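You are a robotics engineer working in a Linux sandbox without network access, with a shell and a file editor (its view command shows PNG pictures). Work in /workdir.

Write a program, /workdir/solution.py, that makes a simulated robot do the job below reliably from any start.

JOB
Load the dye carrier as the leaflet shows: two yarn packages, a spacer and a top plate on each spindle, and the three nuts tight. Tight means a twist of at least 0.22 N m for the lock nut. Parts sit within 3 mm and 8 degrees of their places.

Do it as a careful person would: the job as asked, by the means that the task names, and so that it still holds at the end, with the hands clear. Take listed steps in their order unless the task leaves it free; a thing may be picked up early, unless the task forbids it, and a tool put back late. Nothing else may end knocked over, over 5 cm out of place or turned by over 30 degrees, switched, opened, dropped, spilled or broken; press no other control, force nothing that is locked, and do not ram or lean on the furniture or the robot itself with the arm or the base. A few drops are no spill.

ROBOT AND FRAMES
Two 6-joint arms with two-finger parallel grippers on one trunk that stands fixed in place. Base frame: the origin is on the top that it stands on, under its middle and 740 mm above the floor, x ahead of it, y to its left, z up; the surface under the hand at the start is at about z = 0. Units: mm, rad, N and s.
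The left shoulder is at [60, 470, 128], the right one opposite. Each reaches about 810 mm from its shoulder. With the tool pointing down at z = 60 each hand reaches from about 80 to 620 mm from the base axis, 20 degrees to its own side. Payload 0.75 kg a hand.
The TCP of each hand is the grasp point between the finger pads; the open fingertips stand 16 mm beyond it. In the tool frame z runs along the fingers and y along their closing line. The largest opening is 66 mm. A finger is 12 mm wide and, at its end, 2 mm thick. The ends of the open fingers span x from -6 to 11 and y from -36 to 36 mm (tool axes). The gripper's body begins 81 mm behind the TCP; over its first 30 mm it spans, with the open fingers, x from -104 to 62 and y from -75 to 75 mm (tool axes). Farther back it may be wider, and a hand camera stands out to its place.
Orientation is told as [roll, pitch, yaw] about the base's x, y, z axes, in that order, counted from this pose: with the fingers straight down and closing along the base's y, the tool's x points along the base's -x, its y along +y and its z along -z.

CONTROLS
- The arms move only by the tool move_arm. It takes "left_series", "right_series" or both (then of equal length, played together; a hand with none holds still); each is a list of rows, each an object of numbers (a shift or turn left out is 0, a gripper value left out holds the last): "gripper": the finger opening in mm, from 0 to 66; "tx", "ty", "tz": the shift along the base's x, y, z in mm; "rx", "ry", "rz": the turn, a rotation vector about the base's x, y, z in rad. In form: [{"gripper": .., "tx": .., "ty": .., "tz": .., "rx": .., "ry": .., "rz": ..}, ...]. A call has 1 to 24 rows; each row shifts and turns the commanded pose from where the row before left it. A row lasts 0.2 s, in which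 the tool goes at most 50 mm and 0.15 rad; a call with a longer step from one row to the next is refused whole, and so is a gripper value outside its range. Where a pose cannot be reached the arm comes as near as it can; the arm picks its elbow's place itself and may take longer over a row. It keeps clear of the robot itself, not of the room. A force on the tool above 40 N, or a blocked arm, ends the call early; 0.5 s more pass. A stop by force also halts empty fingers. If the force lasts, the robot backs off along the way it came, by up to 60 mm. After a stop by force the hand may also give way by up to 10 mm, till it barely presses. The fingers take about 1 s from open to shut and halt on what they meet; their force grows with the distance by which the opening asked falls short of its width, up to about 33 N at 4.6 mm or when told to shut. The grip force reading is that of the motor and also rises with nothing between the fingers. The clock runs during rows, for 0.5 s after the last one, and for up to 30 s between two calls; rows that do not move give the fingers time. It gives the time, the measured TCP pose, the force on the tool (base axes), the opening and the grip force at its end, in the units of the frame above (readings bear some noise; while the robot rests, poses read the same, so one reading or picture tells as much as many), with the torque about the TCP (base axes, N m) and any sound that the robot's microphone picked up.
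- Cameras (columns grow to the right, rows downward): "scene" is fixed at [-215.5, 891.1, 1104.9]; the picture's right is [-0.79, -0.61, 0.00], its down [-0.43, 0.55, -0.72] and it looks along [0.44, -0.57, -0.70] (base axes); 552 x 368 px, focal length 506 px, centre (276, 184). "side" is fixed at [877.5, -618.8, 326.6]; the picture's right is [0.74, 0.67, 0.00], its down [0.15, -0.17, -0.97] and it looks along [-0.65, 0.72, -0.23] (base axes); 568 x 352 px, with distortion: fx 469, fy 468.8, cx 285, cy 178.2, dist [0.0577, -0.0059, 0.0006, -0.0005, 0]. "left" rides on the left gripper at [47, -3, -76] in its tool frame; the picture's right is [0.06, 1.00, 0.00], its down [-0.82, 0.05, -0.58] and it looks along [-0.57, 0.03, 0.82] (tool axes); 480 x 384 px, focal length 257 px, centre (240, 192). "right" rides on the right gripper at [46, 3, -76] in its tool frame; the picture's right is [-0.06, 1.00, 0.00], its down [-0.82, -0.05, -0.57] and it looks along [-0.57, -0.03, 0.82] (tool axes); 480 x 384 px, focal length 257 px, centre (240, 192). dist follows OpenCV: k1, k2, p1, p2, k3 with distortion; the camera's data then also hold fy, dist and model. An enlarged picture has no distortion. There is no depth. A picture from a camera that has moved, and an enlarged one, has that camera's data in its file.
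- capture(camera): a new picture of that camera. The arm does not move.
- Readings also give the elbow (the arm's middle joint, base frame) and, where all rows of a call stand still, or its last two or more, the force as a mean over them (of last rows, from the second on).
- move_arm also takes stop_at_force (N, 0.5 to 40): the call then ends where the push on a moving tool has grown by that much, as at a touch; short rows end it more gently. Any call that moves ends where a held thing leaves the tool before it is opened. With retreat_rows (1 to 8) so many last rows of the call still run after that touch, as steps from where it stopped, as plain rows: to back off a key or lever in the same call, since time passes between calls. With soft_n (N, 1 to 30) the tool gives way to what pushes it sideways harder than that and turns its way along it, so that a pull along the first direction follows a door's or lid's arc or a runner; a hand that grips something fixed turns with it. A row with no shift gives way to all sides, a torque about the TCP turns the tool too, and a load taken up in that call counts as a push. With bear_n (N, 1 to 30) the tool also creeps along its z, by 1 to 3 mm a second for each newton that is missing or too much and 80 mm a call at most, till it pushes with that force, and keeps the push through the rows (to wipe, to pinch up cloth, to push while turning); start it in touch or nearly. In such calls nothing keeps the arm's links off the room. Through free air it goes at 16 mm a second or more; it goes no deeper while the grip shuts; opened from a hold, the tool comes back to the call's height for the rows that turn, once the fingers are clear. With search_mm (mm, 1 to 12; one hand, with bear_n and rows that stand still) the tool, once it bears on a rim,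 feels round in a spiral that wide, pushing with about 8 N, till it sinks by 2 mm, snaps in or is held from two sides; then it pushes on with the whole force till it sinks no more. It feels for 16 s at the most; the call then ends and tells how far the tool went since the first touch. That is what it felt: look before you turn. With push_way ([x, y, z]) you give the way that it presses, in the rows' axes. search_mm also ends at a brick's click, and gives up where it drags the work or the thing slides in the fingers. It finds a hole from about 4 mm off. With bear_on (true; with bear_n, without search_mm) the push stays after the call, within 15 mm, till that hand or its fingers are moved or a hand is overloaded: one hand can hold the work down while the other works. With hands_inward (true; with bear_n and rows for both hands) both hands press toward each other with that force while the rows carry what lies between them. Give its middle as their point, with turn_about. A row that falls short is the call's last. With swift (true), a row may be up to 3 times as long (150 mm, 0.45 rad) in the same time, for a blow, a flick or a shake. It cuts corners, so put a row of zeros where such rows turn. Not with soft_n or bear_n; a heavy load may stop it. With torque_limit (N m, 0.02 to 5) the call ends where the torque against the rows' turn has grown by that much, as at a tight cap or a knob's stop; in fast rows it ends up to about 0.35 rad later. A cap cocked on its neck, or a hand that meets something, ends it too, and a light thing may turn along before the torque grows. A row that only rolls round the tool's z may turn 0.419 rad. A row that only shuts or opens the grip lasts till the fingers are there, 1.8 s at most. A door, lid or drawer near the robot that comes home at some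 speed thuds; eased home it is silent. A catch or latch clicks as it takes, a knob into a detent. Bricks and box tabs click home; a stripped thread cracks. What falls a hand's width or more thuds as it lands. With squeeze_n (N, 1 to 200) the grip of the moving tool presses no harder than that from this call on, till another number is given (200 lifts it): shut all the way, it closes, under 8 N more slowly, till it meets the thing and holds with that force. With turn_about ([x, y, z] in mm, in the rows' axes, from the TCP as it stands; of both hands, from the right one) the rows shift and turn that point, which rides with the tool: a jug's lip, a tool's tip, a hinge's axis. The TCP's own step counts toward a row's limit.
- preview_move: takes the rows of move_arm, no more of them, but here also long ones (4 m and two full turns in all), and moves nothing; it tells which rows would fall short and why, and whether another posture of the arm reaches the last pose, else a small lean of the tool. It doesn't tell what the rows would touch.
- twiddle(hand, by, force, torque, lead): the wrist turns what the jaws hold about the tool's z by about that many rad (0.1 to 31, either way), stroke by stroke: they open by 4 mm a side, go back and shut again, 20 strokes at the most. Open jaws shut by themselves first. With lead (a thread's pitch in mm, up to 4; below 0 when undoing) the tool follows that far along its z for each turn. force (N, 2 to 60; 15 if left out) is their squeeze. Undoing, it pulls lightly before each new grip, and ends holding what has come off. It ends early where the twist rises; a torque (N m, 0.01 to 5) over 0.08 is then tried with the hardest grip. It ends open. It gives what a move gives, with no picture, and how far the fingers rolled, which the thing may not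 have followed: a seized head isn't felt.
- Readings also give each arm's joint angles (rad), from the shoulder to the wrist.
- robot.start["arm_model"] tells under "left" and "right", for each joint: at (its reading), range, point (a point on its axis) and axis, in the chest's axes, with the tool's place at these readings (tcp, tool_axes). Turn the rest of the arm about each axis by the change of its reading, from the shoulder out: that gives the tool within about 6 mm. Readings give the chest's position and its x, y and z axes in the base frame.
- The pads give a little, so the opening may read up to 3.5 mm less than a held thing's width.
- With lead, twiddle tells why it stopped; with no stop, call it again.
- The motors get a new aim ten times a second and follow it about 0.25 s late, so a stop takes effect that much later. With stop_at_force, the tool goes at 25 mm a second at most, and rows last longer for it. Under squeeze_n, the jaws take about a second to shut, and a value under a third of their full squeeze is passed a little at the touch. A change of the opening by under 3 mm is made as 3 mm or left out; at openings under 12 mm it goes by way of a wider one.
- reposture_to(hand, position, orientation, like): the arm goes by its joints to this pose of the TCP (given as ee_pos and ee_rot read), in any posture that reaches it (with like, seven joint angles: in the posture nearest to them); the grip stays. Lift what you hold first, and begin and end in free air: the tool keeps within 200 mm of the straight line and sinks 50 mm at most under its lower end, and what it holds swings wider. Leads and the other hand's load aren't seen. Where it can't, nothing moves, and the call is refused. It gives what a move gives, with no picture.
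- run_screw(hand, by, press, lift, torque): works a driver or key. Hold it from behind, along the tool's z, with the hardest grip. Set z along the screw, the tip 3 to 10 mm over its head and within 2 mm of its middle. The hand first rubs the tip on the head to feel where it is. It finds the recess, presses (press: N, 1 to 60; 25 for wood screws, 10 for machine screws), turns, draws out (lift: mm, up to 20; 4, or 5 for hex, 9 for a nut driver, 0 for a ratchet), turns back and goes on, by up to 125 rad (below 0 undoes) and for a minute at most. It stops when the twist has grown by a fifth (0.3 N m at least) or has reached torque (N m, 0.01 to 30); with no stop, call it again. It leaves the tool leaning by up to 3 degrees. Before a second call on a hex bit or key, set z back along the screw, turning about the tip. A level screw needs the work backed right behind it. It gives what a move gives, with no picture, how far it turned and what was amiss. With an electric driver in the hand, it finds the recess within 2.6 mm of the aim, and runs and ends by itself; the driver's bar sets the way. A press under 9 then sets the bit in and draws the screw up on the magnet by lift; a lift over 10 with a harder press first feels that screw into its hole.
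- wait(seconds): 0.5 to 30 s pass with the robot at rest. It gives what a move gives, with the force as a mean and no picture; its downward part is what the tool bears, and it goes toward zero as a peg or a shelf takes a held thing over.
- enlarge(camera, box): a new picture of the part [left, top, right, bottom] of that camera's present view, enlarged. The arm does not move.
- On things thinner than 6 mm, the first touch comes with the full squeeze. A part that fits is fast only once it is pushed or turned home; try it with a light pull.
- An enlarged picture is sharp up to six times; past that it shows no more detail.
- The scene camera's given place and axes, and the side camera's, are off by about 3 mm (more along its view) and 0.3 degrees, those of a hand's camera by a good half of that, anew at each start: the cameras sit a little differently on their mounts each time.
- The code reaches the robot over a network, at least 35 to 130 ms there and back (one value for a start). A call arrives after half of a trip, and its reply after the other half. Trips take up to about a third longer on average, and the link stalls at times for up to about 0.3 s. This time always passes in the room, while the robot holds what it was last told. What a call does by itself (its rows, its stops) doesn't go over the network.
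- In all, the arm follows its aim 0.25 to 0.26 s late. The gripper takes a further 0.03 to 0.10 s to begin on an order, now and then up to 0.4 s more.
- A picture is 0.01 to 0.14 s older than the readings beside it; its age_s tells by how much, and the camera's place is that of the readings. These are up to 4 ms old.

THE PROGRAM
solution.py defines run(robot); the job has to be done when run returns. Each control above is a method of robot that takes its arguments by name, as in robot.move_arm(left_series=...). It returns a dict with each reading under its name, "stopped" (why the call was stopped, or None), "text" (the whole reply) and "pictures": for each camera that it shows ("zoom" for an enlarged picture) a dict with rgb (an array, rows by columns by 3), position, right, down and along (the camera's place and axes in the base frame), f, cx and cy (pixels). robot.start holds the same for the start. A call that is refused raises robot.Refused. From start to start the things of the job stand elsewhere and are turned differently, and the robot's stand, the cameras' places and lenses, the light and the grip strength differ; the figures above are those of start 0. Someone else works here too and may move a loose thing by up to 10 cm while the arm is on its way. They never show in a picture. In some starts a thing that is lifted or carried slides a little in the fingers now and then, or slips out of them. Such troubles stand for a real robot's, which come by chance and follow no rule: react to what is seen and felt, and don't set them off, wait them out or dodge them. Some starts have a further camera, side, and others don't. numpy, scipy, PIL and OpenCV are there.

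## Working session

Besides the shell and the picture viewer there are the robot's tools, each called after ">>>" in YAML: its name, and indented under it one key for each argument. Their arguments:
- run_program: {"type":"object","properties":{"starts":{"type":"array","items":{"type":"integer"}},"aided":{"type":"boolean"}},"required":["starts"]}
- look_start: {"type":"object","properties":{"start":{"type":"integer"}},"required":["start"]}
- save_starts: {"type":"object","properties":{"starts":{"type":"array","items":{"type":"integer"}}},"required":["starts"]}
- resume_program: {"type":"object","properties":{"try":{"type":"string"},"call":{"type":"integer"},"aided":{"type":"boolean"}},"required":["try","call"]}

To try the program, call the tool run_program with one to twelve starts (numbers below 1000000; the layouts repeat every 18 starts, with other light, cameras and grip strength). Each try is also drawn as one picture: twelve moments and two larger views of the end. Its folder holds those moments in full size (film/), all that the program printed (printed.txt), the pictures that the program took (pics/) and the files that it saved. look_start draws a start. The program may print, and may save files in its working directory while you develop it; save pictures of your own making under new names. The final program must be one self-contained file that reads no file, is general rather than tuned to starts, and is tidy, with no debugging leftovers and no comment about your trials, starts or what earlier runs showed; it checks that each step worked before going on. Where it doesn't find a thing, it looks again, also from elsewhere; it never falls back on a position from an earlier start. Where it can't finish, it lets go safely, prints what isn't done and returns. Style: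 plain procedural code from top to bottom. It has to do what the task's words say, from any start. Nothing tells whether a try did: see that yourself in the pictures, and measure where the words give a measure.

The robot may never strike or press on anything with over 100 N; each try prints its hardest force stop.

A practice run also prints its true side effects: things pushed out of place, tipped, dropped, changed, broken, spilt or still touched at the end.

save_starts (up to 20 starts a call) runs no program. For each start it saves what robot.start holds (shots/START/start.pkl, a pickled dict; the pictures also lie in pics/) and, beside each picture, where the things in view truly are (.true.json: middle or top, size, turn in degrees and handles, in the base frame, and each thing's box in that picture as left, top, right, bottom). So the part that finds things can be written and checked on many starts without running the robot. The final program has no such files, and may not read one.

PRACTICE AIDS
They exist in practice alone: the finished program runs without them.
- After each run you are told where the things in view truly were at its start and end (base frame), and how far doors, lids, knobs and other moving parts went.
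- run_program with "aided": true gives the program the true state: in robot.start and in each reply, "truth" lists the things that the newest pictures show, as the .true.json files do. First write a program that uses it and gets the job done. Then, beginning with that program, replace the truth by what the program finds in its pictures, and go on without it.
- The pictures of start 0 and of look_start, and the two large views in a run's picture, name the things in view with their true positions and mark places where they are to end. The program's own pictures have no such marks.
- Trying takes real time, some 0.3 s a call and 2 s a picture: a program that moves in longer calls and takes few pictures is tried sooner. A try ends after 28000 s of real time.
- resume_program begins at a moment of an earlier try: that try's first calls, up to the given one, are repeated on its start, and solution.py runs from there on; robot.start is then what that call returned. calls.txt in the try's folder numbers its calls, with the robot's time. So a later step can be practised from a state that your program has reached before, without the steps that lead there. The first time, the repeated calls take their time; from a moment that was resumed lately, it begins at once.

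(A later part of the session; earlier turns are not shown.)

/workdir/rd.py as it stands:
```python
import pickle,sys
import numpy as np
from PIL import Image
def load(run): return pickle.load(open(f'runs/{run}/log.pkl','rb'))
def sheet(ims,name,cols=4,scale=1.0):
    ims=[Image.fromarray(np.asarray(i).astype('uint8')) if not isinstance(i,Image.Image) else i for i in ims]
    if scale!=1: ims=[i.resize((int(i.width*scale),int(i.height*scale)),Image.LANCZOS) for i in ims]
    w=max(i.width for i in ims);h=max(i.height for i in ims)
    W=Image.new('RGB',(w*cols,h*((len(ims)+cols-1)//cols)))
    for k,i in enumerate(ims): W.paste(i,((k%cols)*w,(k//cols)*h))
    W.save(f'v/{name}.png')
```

View /workdir/v/b.png

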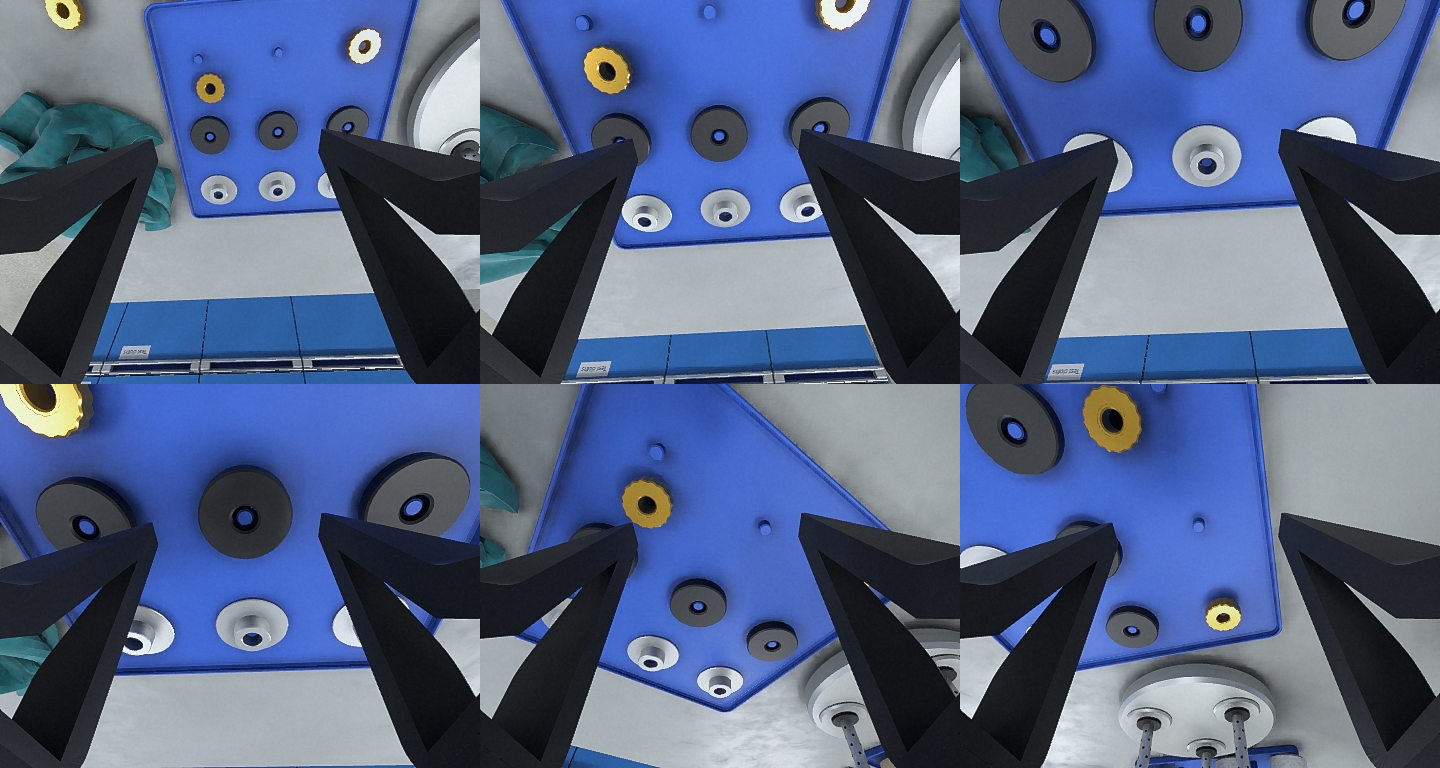

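View /workdir/v/z.png

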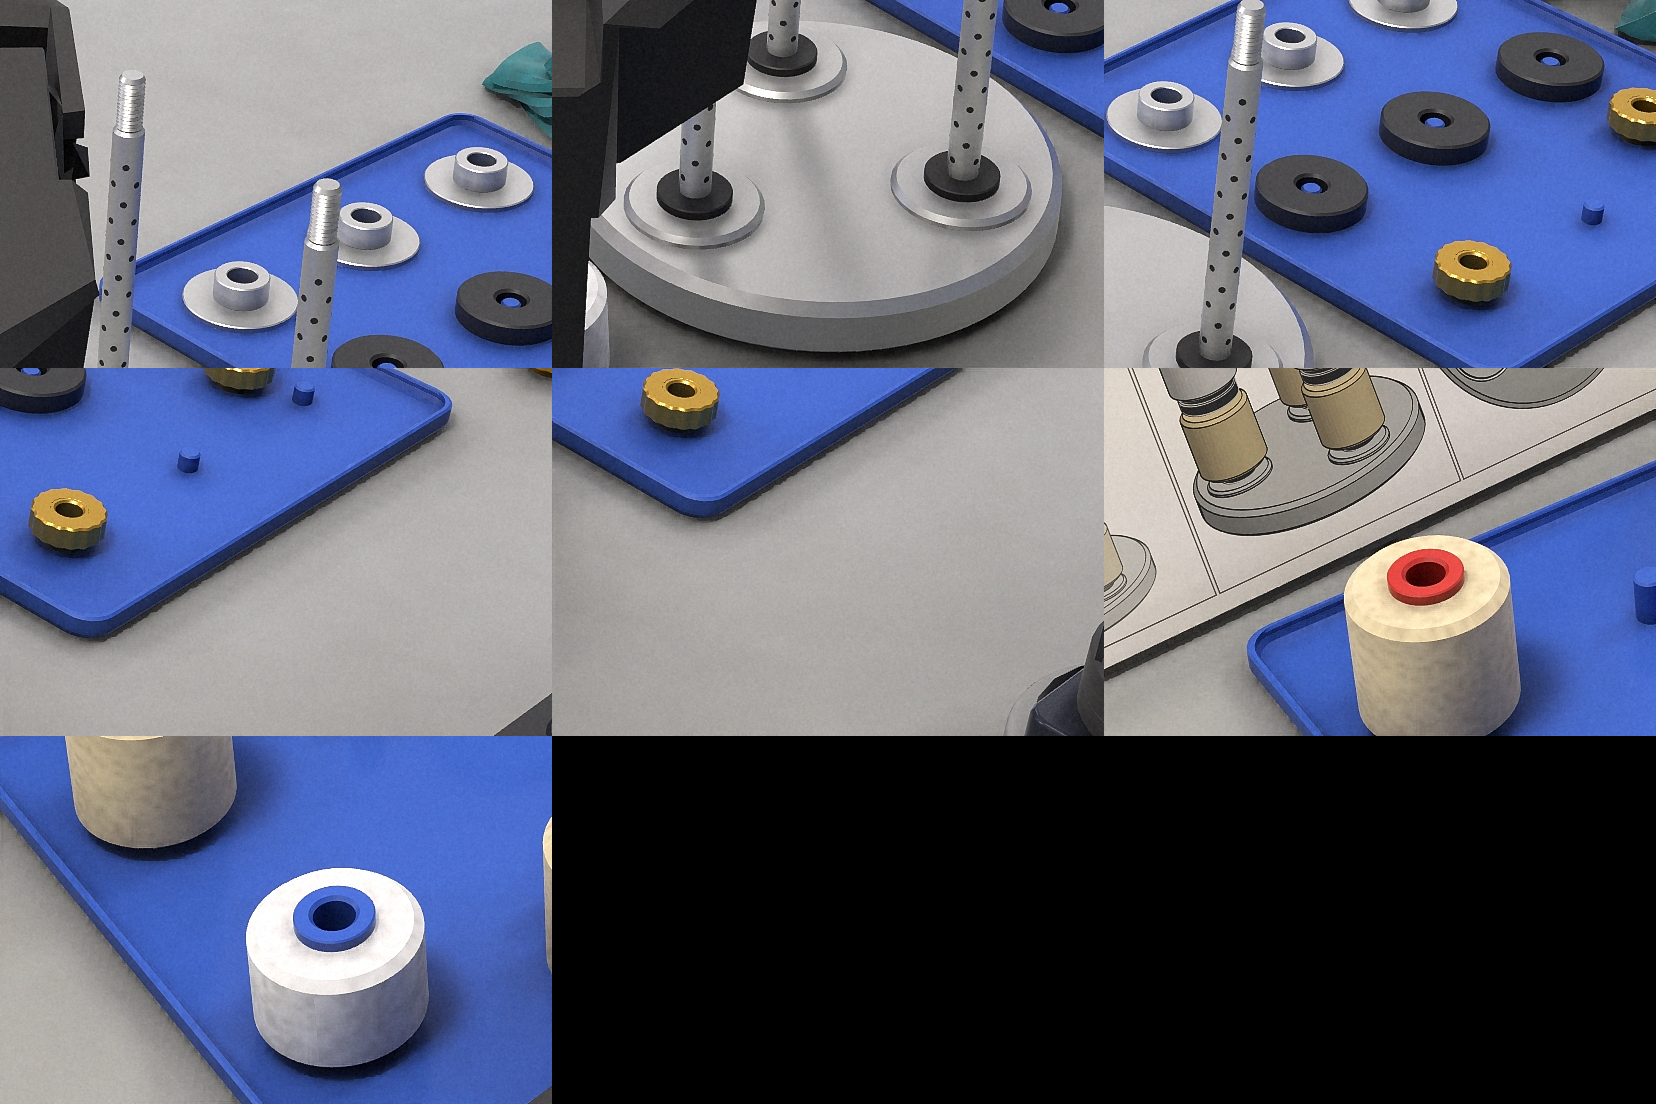

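```bash
cd /workdir; cat > geo.py <<'E'
import numpy as np, cv2
from scipy.spatial.transform import Rotation as Rot
def camR(p): 
    R=np.array([p['right'],p['down'],p['along']],float).T
    u,s,v=np.linalg.svd(R); return u@v
def proj(p,X,R=None,t=None):
    R=camR(p) if R is None else R; t=np.array(p['position'],float) if t is None else t
    Y=(np.asarray(X,float)-t)@R
    return np.stack([p['cx']+p['f']*Y[...,0]/Y[...,2],p['cy']+p.get('fy',p['f'])*Y[...,1]/Y[...,2]],-1)
def ray(p,uv,R=None):
    R=camR(p) if R is None else R
    uv=np.asarray(uv,float)
    d=np.stack([(uv[...,0]-p['cx'])/p['f'],(uv[...,1]-p['cy'])/p.get('fy',p['f']),np.ones(uv.shape[:-1])],-1)
    return d@R.T
def onz(p,uv,z,R=None,t=None):
    t=np.array(p['position'],float) if t is None else t
    d=ray(p,uv,R); return t+d*((z-t[2])/d[...,2])[...,None]
def circ(c,r,n=90):
    a=np.linspace(0,2*np.pi,n); return np.asarray(c,float)+r*np.stack([np.cos(a),np.sin(a),0*a],-1)
def draw(im,uv,col,s=1):
    cv2.polylines(im,[np.round((uv*s-0.5)*16).astype(np.int32)],False,col,1,cv2.LINE_AA,4)
E
python3 -c "
from rd import *
from geo import *
L=load('004_start6')
Z=[r['pictures']['zoom'] for n,k,r in L if 'zoom' in r['pictures']][1:]
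for z in Z: print(z['f'],z['cx'],z['cy'],z['position'])
sheet([Z[1]['rgb'],Z[0]['rgb']],'z',1,2.5)
for s in range(18):
    d=pickle.load(open(f'shots/{s}/start.pkl','rb'))
    print(s,[(c,p['rgb'].shape[:2],p['f'],p['cx'],p['cy'],'dist' in p) for c,p in d['pictures'].items() if c!='side'])
"
```

```text
3019.9 -204.0 265.0 [-304.6  777.   692.3]
3019.9 -84.0 -95.0 [-304.6  777.   692.3]
3019.9 -384.0 85.0 [-304.6  777.   692.3]
3019.9 -684.0 -35.0 [-304.6  777.   692.3]
3019.9 -624.0 -155.0 [-304.6  777.   692.3]
3019.9 876.0 -215.0 [-304.6  777.   692.3]
3019.9 696.0 -485.0 [-304.6  777.   692.3]
0 [('scene', (368, 552), 505.5, 276.0, 184.0, False), ('right', (384, 480), 257.0, 240.0, 192.0, False), ('left', (384, 480), 257.0, 240.0, 192.0, False)]
1 [('scene', (368, 552), 505.5, 276.0, 184.0, False), ('right', (384, 480), 257.0, 240.0, 192.0, False), ('left', (384, 480), 257.0, 240.0, 192.0, False)]
2 [('scene', (368, 552), 505.5, 276.0, 184.0, False), ('right', (384, 480), 257.0, 240.0, 192.0, False), ('left', (384, 480), 257.0, 240.0, 192.0, False)]
3 [('scene', (368, 552), 505.5, 276.0, 184.0, False), ('right', (384, 480), 257.0, 240.0, 192.0, False), ('left', (384, 480), 257.0, 240.0, 192.0, False)]
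4 [('scene', (368, 552), 505.5, 276.0, 184.0, False), ('right', (384, 480), 257.0, 240.0, 192.0, False), ('left', (384, 480), 257.0, 240.0, 192.0, False)]
5 [('scene', (368, 552), 505.5, 276.0, 184.0, False), ('right', (384, 480), 257.0, 240.0, 192.0, False), ('left', (384, 480), 257.0, 240.0, 192.0, False)]
6 [('scene', (368, 552), 503.3, 276.0, 184.0, False), ('right', (384, 480), 257.0, 240.0, 192.0, False), ('left', (384, 480), 257.0, 240.0, 192.0, False)]
7 [('scene', (368, 552), 417.3, 276.0, 184.0, False), ('right', (384, 480), 257.0, 240.0, 192.0, False), ('left', (384, 480), 257.0, 240.0, 192.0, False)]
8 [('scene', (368, 552), 501.1, 276.0, 184.0, False), ('right', (384, 480), 257.0, 240.0, 192.0, False), ('left', (384, 480), 257.0, 240.0, 192.0, False)]
9 [('scene', (368, 552), 505.5, 276.0, 184.0, False), ('right', (384, 480), 257.0, 240.0, 192.0, False), ('left', (384, 480), 257.0, 240.0, 192.0, False)]
10 [('scene', (368, 552), 407.1, 276.0, 184.0, False), ('right', (384, 480), 257.0, 240.0, 192.0, False), ('left', (384, 480), 257.0, 240.0, 192.0, False)]
11 [('scene', (368, 552), 505.5, 276.0, 184.0, False), ('right', (384, 480), 257.0, 240.0, 192.0, False), ('left', (384, 480), 257.0, 240.0, 192.0, False)]
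12 [('scene', (368, 552), 373.4, 276.0, 184.0, False), ('right', (384, 480), 257.0, 240.0, 192.0, False), ('left', (384, 480), 257.0, 240.0, 192.0, False)]
13 [('scene', (368, 552), 505.5, 276.0, 184.0, False), ('right', (384, 480), 257.0, 240.0, 192.0, False), ('left', (384, 480), 257.0, 240.0, 192.0, False)]
14 [('scene', (368, 552), 505.5, 276.0, 184.0, False), ('right', (384, 480), 257.0, 240.0, 192.0, False), ('left', (384, 480), 257.0, 240.0, 192.0, False)]
15 [('scene', (368, 552), 406.2, 276.0, 184.0, False), ('right', (384, 480), 257.0, 240.0, 192.0, False), ('left', (384, 480), 257.0, 240.0, 192.0, False)]
16 [('scene', (368, 552), 454.1, 276.0, 184.0, False), ('right', (384, 480), 257.0, 240.0, 192.0, False), ('left', (384, 480), 257.0, 240.0, 192.0, False)]
17 [('scene', (368, 552), 501.9, 276.0, 184.0, False), ('right', (384, 480), 257.0, 240.0, 192.0, False), ('left', (384, 480), 257.0, 240.0, 192.0, False)]
```

View /workdir/v/z.png

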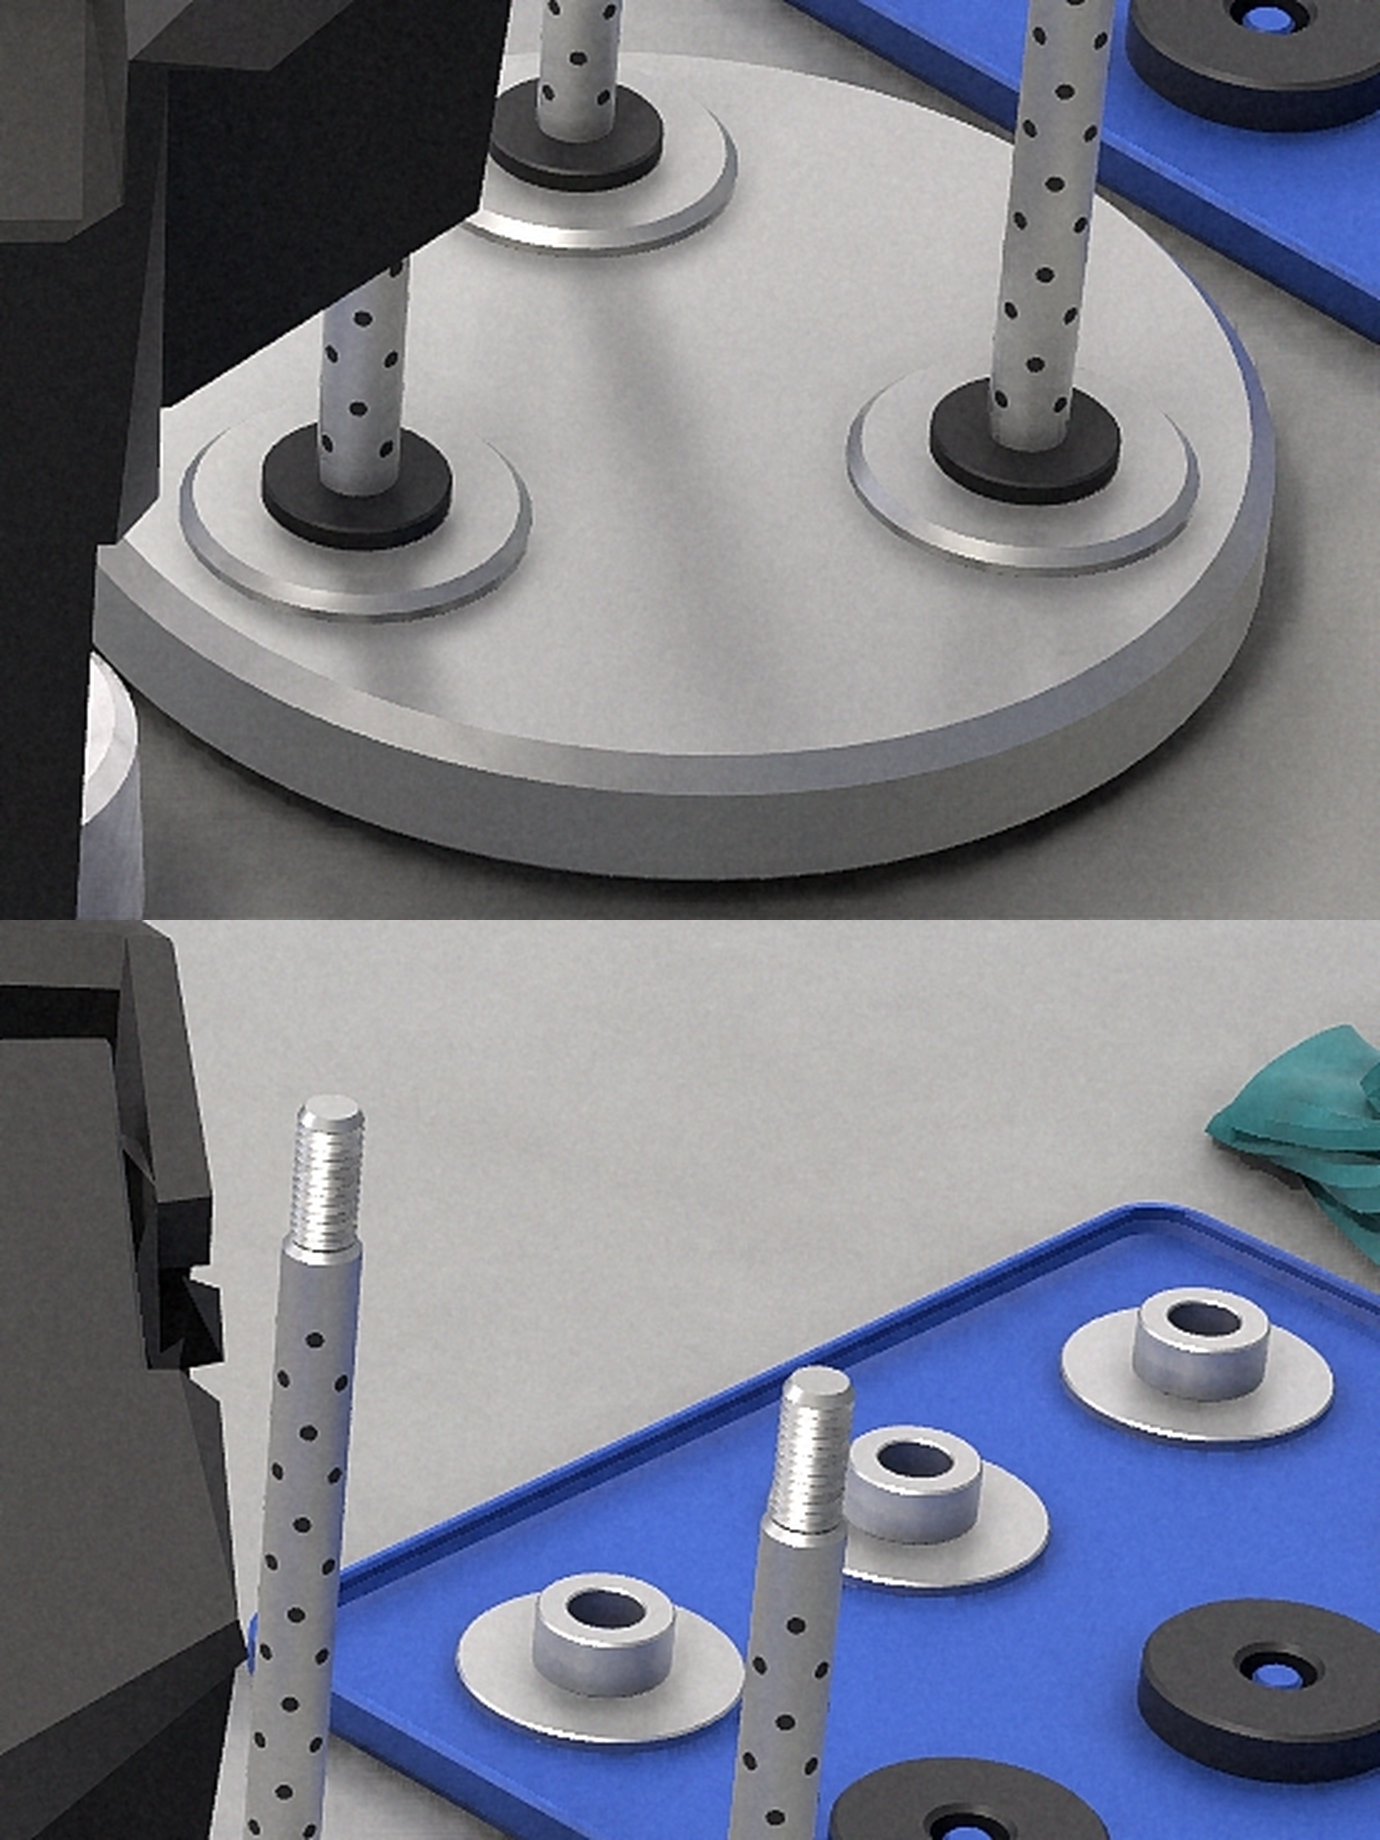

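```bash
cd /workdir; cat > m1.py <<'E'
from rd import *
from geo import *
from scipy.optimize import least_squares
L=load('004_start6')
Z=[r['pictures']['zoom'] for n,k,r in L if 'zoom' in r['pictures']][1:]
obs=[(0,(606/2.5,688/2.5),(417,-80,19)),(0,(915/2.5,539/2.5),(417,-160,19)),(0,(1205/2.5,399/2.5),(417,-240,19)),
(5,(1426-1104,573-368),(401,420,65)),(6,(334,914-736),(281,427,49)),(2,(1472-1104,262),(253,-80,20)),(2,(1312-1104,182),(335,-80,15))]
R=camR(Z[0]);t=Z[0]['position']
def res(x):
    Rr=Rot.from_rotvec(x[:3]).as_matrix()@R
    return np.r_[np.concatenate([proj(Z[i],X,Rr,t+x[3:])-uv for i,uv,X in obs]),x[3:]/4]
s=least_squares(res,np.zeros(6));print(s.x,s.fun.round(1))
R=Rot.from_rotvec(s.x[:3]).as_matrix()@R;t=t+s.x[3:]
for z in (24,26,28,30):
    P=onz(Z[1],np.array([(358,475),(1025,432),(577,128)])/2.5,z,R,t); print(z,P.round(1).tolist(),P.mean(0).round(1),np.linalg.norm(P-P.mean(0),axis=1).round(1),np.degrees(np.arctan2(*(P-P.mean(0))[:,1::-1].T)).round(1))
print(onz(Z[0],np.array([(332,1109-920),(822,1381-920)])/2.5,180,R,t))
ims=[]
C=np.array([319,83.])
def ov(i,cs):
    im=cv2.resize(Z[i]['rgb'],None,fx=2.5,fy=2.5,interpolation=cv2.INTER_CUBIC)
    for c,r in cs: draw(im,proj(Z[i],circ(c,r),R,t),(255,0,0),2.5)
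    return im
sp=[C+58*np.array([np.cos(a),np.sin(a)]) for a in np.radians(-3+np.array([90,210,330]))]
print(sp)
cs=[((*C,0),94),((*C,16),94),((*C,20),90)]
for s in sp: cs+=[((*s,27),14),((*s,24),14),((*s,20),26),((*s,180),4),((*s,179),5),((*s,156),6)]
for y in (-80,-160,-240): cs+=[((417,y,19),12),((417,y,19),6.5),((417,y,5),25),((417,y,8),25),((335,y,15),23),((335,y,5),23),((335,y,15),7.5)]
sheet([ov(1,cs),ov(0,cs)],'z',1)
cs=[((401,420,65),12.5),((401,420,65),7),((401,420,61),24),((401,420,58),27),((281,427,49),12.5),((281,427,49),7),((281,427,45),24),((281,427,42),27),((281,427,12),27),((253,-80,20),15),((253,-80,20),5.5),((253,-80,10),15),((253,-80,5),10)]
sheet([ov(5,cs)[350:,500:1200],ov(6,cs)[250:,500:1200],ov(2,cs)[450:,600:1300]],'z2',3)
E
python3 m1.py
```

```text
[-2.37744077e-03  1.15653480e-03  2.66452580e-03 -4.03762181e+00
  1.51577077e+00  4.81205022e+00] [-0.2  0.3 -0.3 -0.1 -0.6 -0.3  0.4 -1.1 -0.5  0.9  1.3 -1.3 -0.1  1.6
 -1.   0.4  1.2]
24 [[329.5, 133.1, 24.0], [273.5, 48.8, 24.0], [374.1, 42.8, 24.0]] [325.7  74.9  24. ] [58.4 58.4 58. ] [  86.2 -153.4  -33.6]
26 [[327.6, 135.1, 26.0], [271.8, 50.9, 26.0], [372.0, 45.0, 26.0]] [323.8  77.   26. ] [58.2 58.2 57.9] [  86.2 -153.4  -33.6]
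28 [[325.7, 137.0, 28.0], [270.0, 53.1, 28.0], [370.0, 47.2, 28.0]] [321.9  79.1  28. ] [58.  58.  57.7] [  86.2 -153.4  -33.6]
30 [[323.8, 138.9, 30.0], [268.3, 55.3, 30.0], [368.0, 49.4, 30.0]] [320.   81.2  30. ] [57.8 57.9 57.5] [  86.2 -153.4  -33.6]
[[366.99337835  50.97570464 180.        ]
 [266.94050726  56.39989858 180.        ]]
[array([322.03548546, 140.92051302]), array([267.3216216 ,  56.66855102]), array([367.64289294,  51.41093597])]
```

View /workdir/v/z.png

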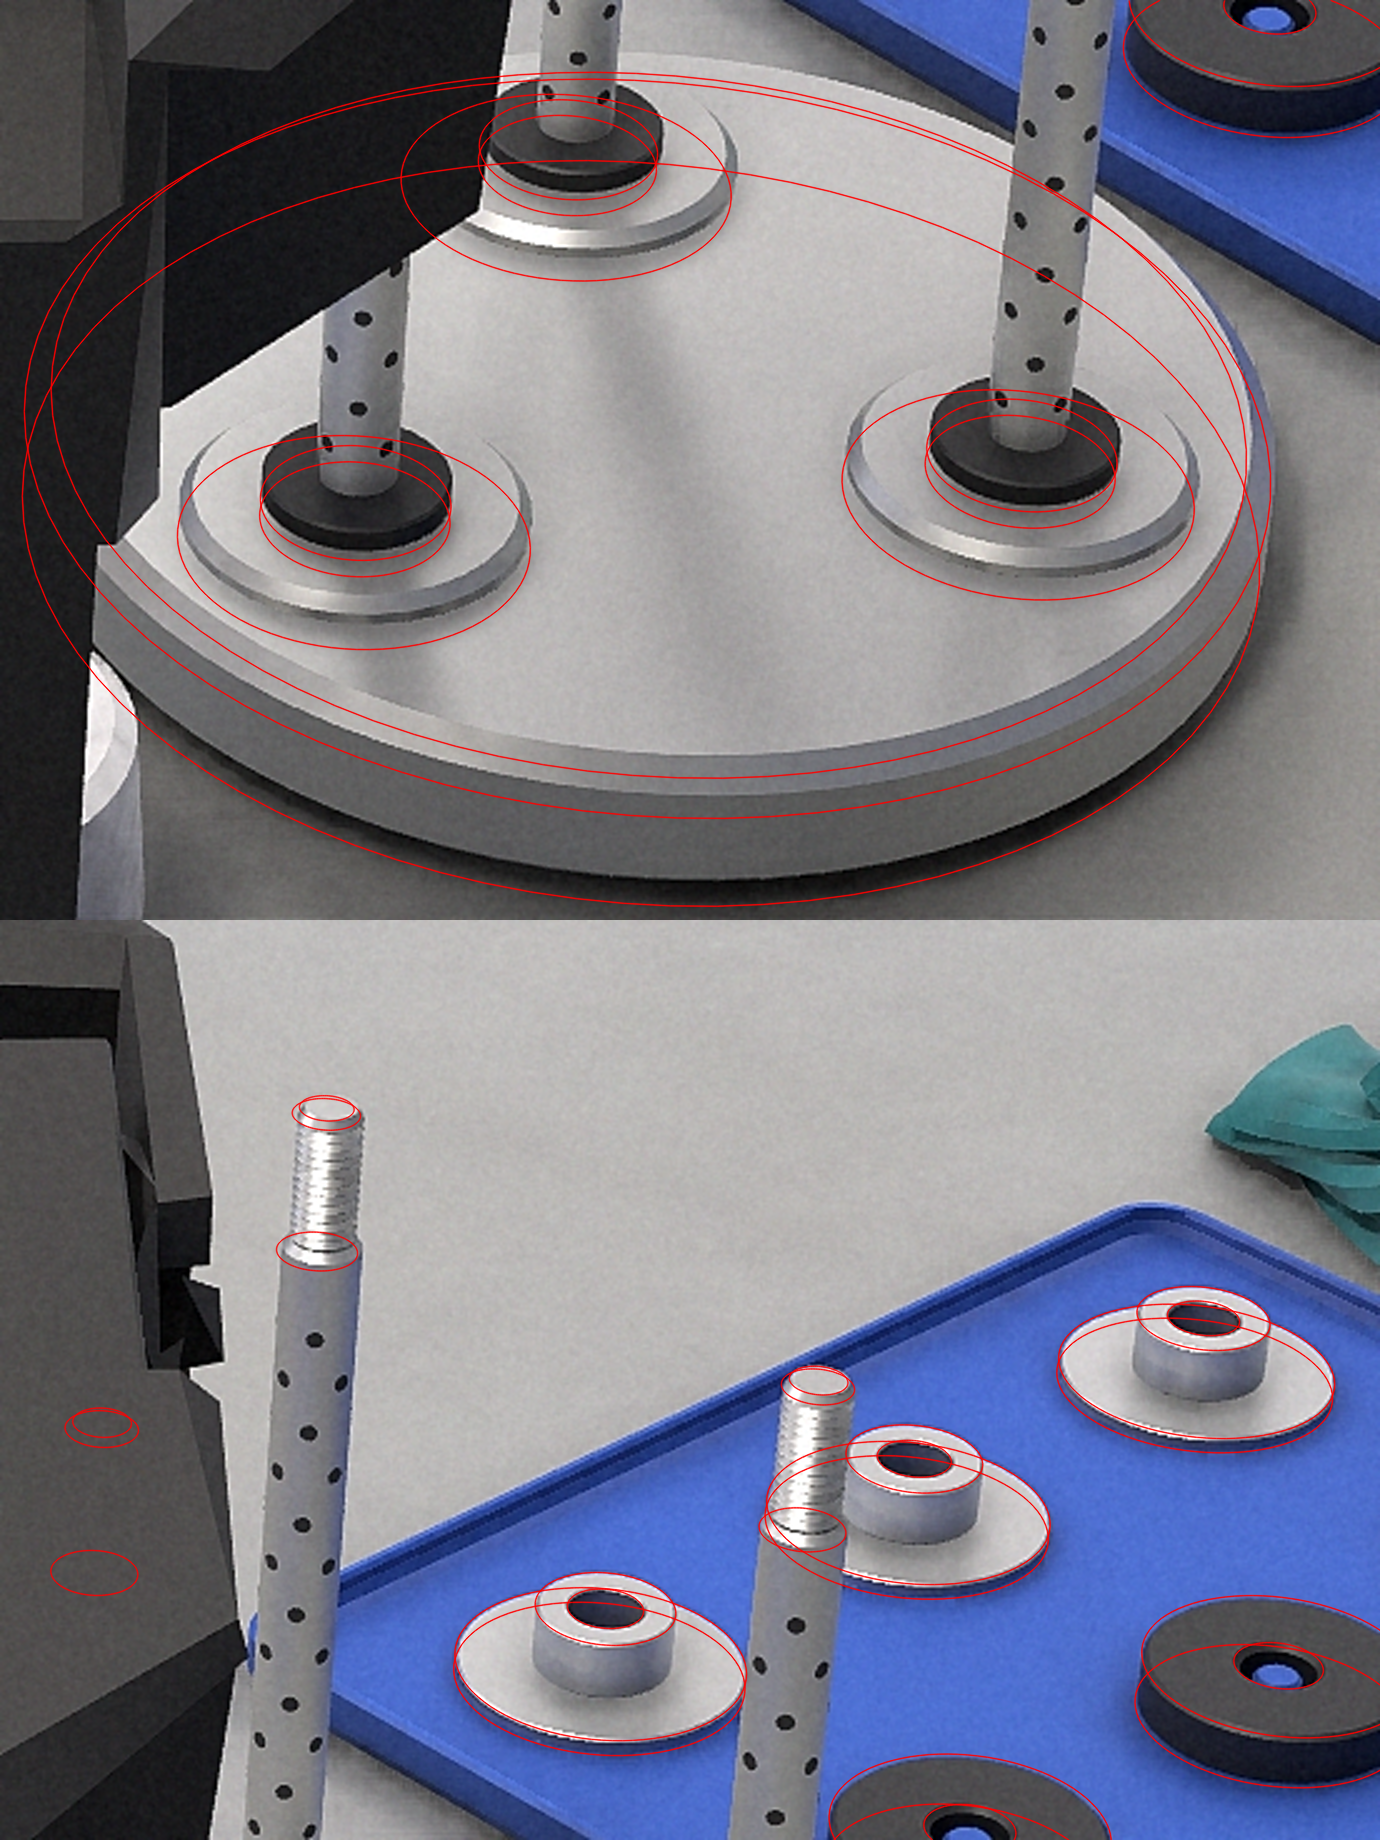

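View /workdir/v/z2.png

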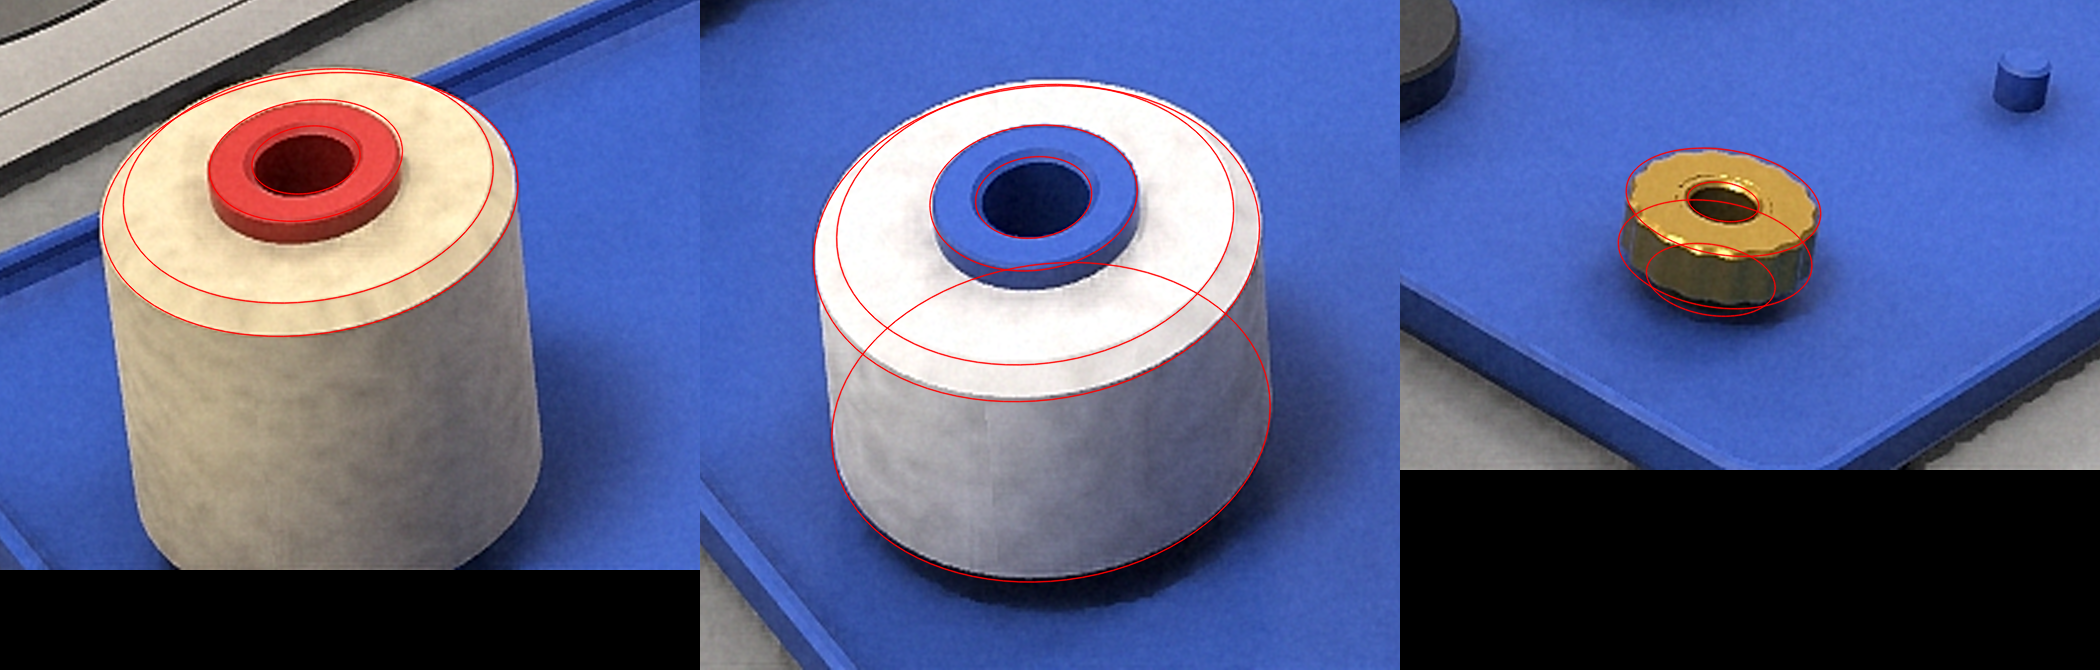

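```bash
cd /workdir; cat > reach.py <<'E'
import json,glob,numpy as np
def things(s):
    seen={}
    for f in glob.glob(f'shots/{s}/pics/*.true.json'):
        for t in json.load(open(f))['things']: seen[(t['name'],tuple(t['centre']))]=t
    return list(seen.values())
def tilt(d,z,L=600):
    for t in range(0,90):
        a=np.radians(t)
        if np.hypot(d-200*np.sin(a),z+200*np.cos(a)-128)<=L: return t
    return 99
if __name__=='__main__':
  for s in range(18):
    c=[t for t in things(s) if 'carrier' in t['name']][0]
    o=''
    for a in (90,210,330):
        p=np.array(c['centre'][:2])+58*np.array([np.cos(np.radians(a+c['yaw'])),np.sin(np.radians(a+c['yaw']))])
        dl,dr=np.hypot(*(p-(60,470))),np.hypot(*(p-(60,-470)))
        o+=' | (%3d,%4d) L%3d %2d/%2d R%3d %2d/%2d'%(*p,dl,tilt(dl,198),tilt(dl,235),dr,tilt(dr,198),tilt(dr,205))
    print('%2d'%s,o)
E
python3 reach.py
```

```text
 0  | (387,  54) L529  0/ 4 R617 23/23 | (294,  91) L444  0/ 0 R608 20/21 | (308,  -7) L538  1/ 7 R524  0/ 0
 1  | (381,  38) L537  1/ 7 R601 18/19 | (302, 100) L441  0/ 0 R620 23/24 | (288,   1) L521  0/ 2 R523  0/ 0
 2  | (359,  80) L491  0/ 0 R627 25/26 | (273, 132) L399  0/ 0 R639 28/29 | (272,  32) L486  0/ 0 R545  3/ 4
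 3  | (385,  52) L530  0/ 5 R615 22/23 | (298, 100) L439  0/ 0 R618 23/24 | (299,   0) L527  0/ 4 R527  0/ 0
 4  | (331,  38) L509  0/ 0 R576 12/13 | (277, -46) L560  7/13 R476  0/ 0 | (378, -49) L609 20/25 R527  0/ 0
 5  | (469, -15) L634 27/32 R611 21/22 | (392,  49) L535  1/ 6 R616 22/23 | (374, -49) L607 20/25 R525  0/ 0
 6  | (322, 140) L420  0/ 0 R664 35/36 | (267,  56) L462  0/ 0 R566  9/10 | (367,  51) L519  0/ 2 R605 19/20
 7  | (345,-103) L640 29/33 R464  0/ 0 | (406, -23) L602 19/24 R565  9/10 | (306, -11) L540  2/ 7 R521  0/ 0
 8  | (320,  -9) L545  3/ 9 R529  0/ 0 | (233,  41) L462  0/ 0 R539  2/ 3 | (232, -59) L556  6/12 R445  0/ 0
 9  | (466,   9) L614 22/26 R628 25/26 | (372,  45) L527  0/ 4 R602 19/19 | (388, -54) L618 23/27 R529  0/ 0
10  | (383,  45) L533  0/ 6 R607 20/21 | (296,  95) L442  0/ 0 R612 21/22 | (296,  -5) L530  0/ 5 R521  0/ 0
11  | (372,  58) L516  0/ 1 R613 21/22 | (285, 108) L426  0/ 0 R620 23/24 | (285,   7) L514  0/ 0 R528  0/ 0
12  | (192,  43) L446  0/ 0 R530  0/ 0 | (150, -47) L525  0/ 3 R432  0/ 0 | (250, -38) L543  3/ 8 R471  0/ 0
13  | (423,  63) L545  3/ 9 R645 30/31 | (335, 110) L453  0/ 0 R642 29/30 | (338,   9) L538  1/ 7 R554  6/ 7
14  | (292,  55) L475  0/ 0 R574 11/12 | (230, -23) L522  0/ 2 R477  0/ 0 | (329, -37) L574 11/16 R509  0/ 0
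15  | (479, -17) L643 29/34 R617 22/23 | (394,  36) L547  4/ 9 R606 20/21 | (391, -64) L628 25/30 R523  0/ 0
16  | (303, -12) L540  2/ 7 R518  0/ 0 | (219,  42) L456  0/ 0 R536  1/ 2 | (214, -57) L549  4/10 R440  0/ 0
17  | (402, -13) L592 16/21 R571 10/11 | (316,  38) L501  0/ 0 R569 10/11 | (315, -61) L589 15/20 R481  0/ 0
```

```bash
cd /workdir; python3 -c "
from rd import *
sheet([Image.open(f'shots/{s}/pics/000_right.png').crop((0,0,480,220)) for s in range(18)]+[Image.open(f'shots/{s}/pics/000_left.png').crop((0,0,480,220)) for s in range(18)],'a',4)
"
```

```text
(no output)
```

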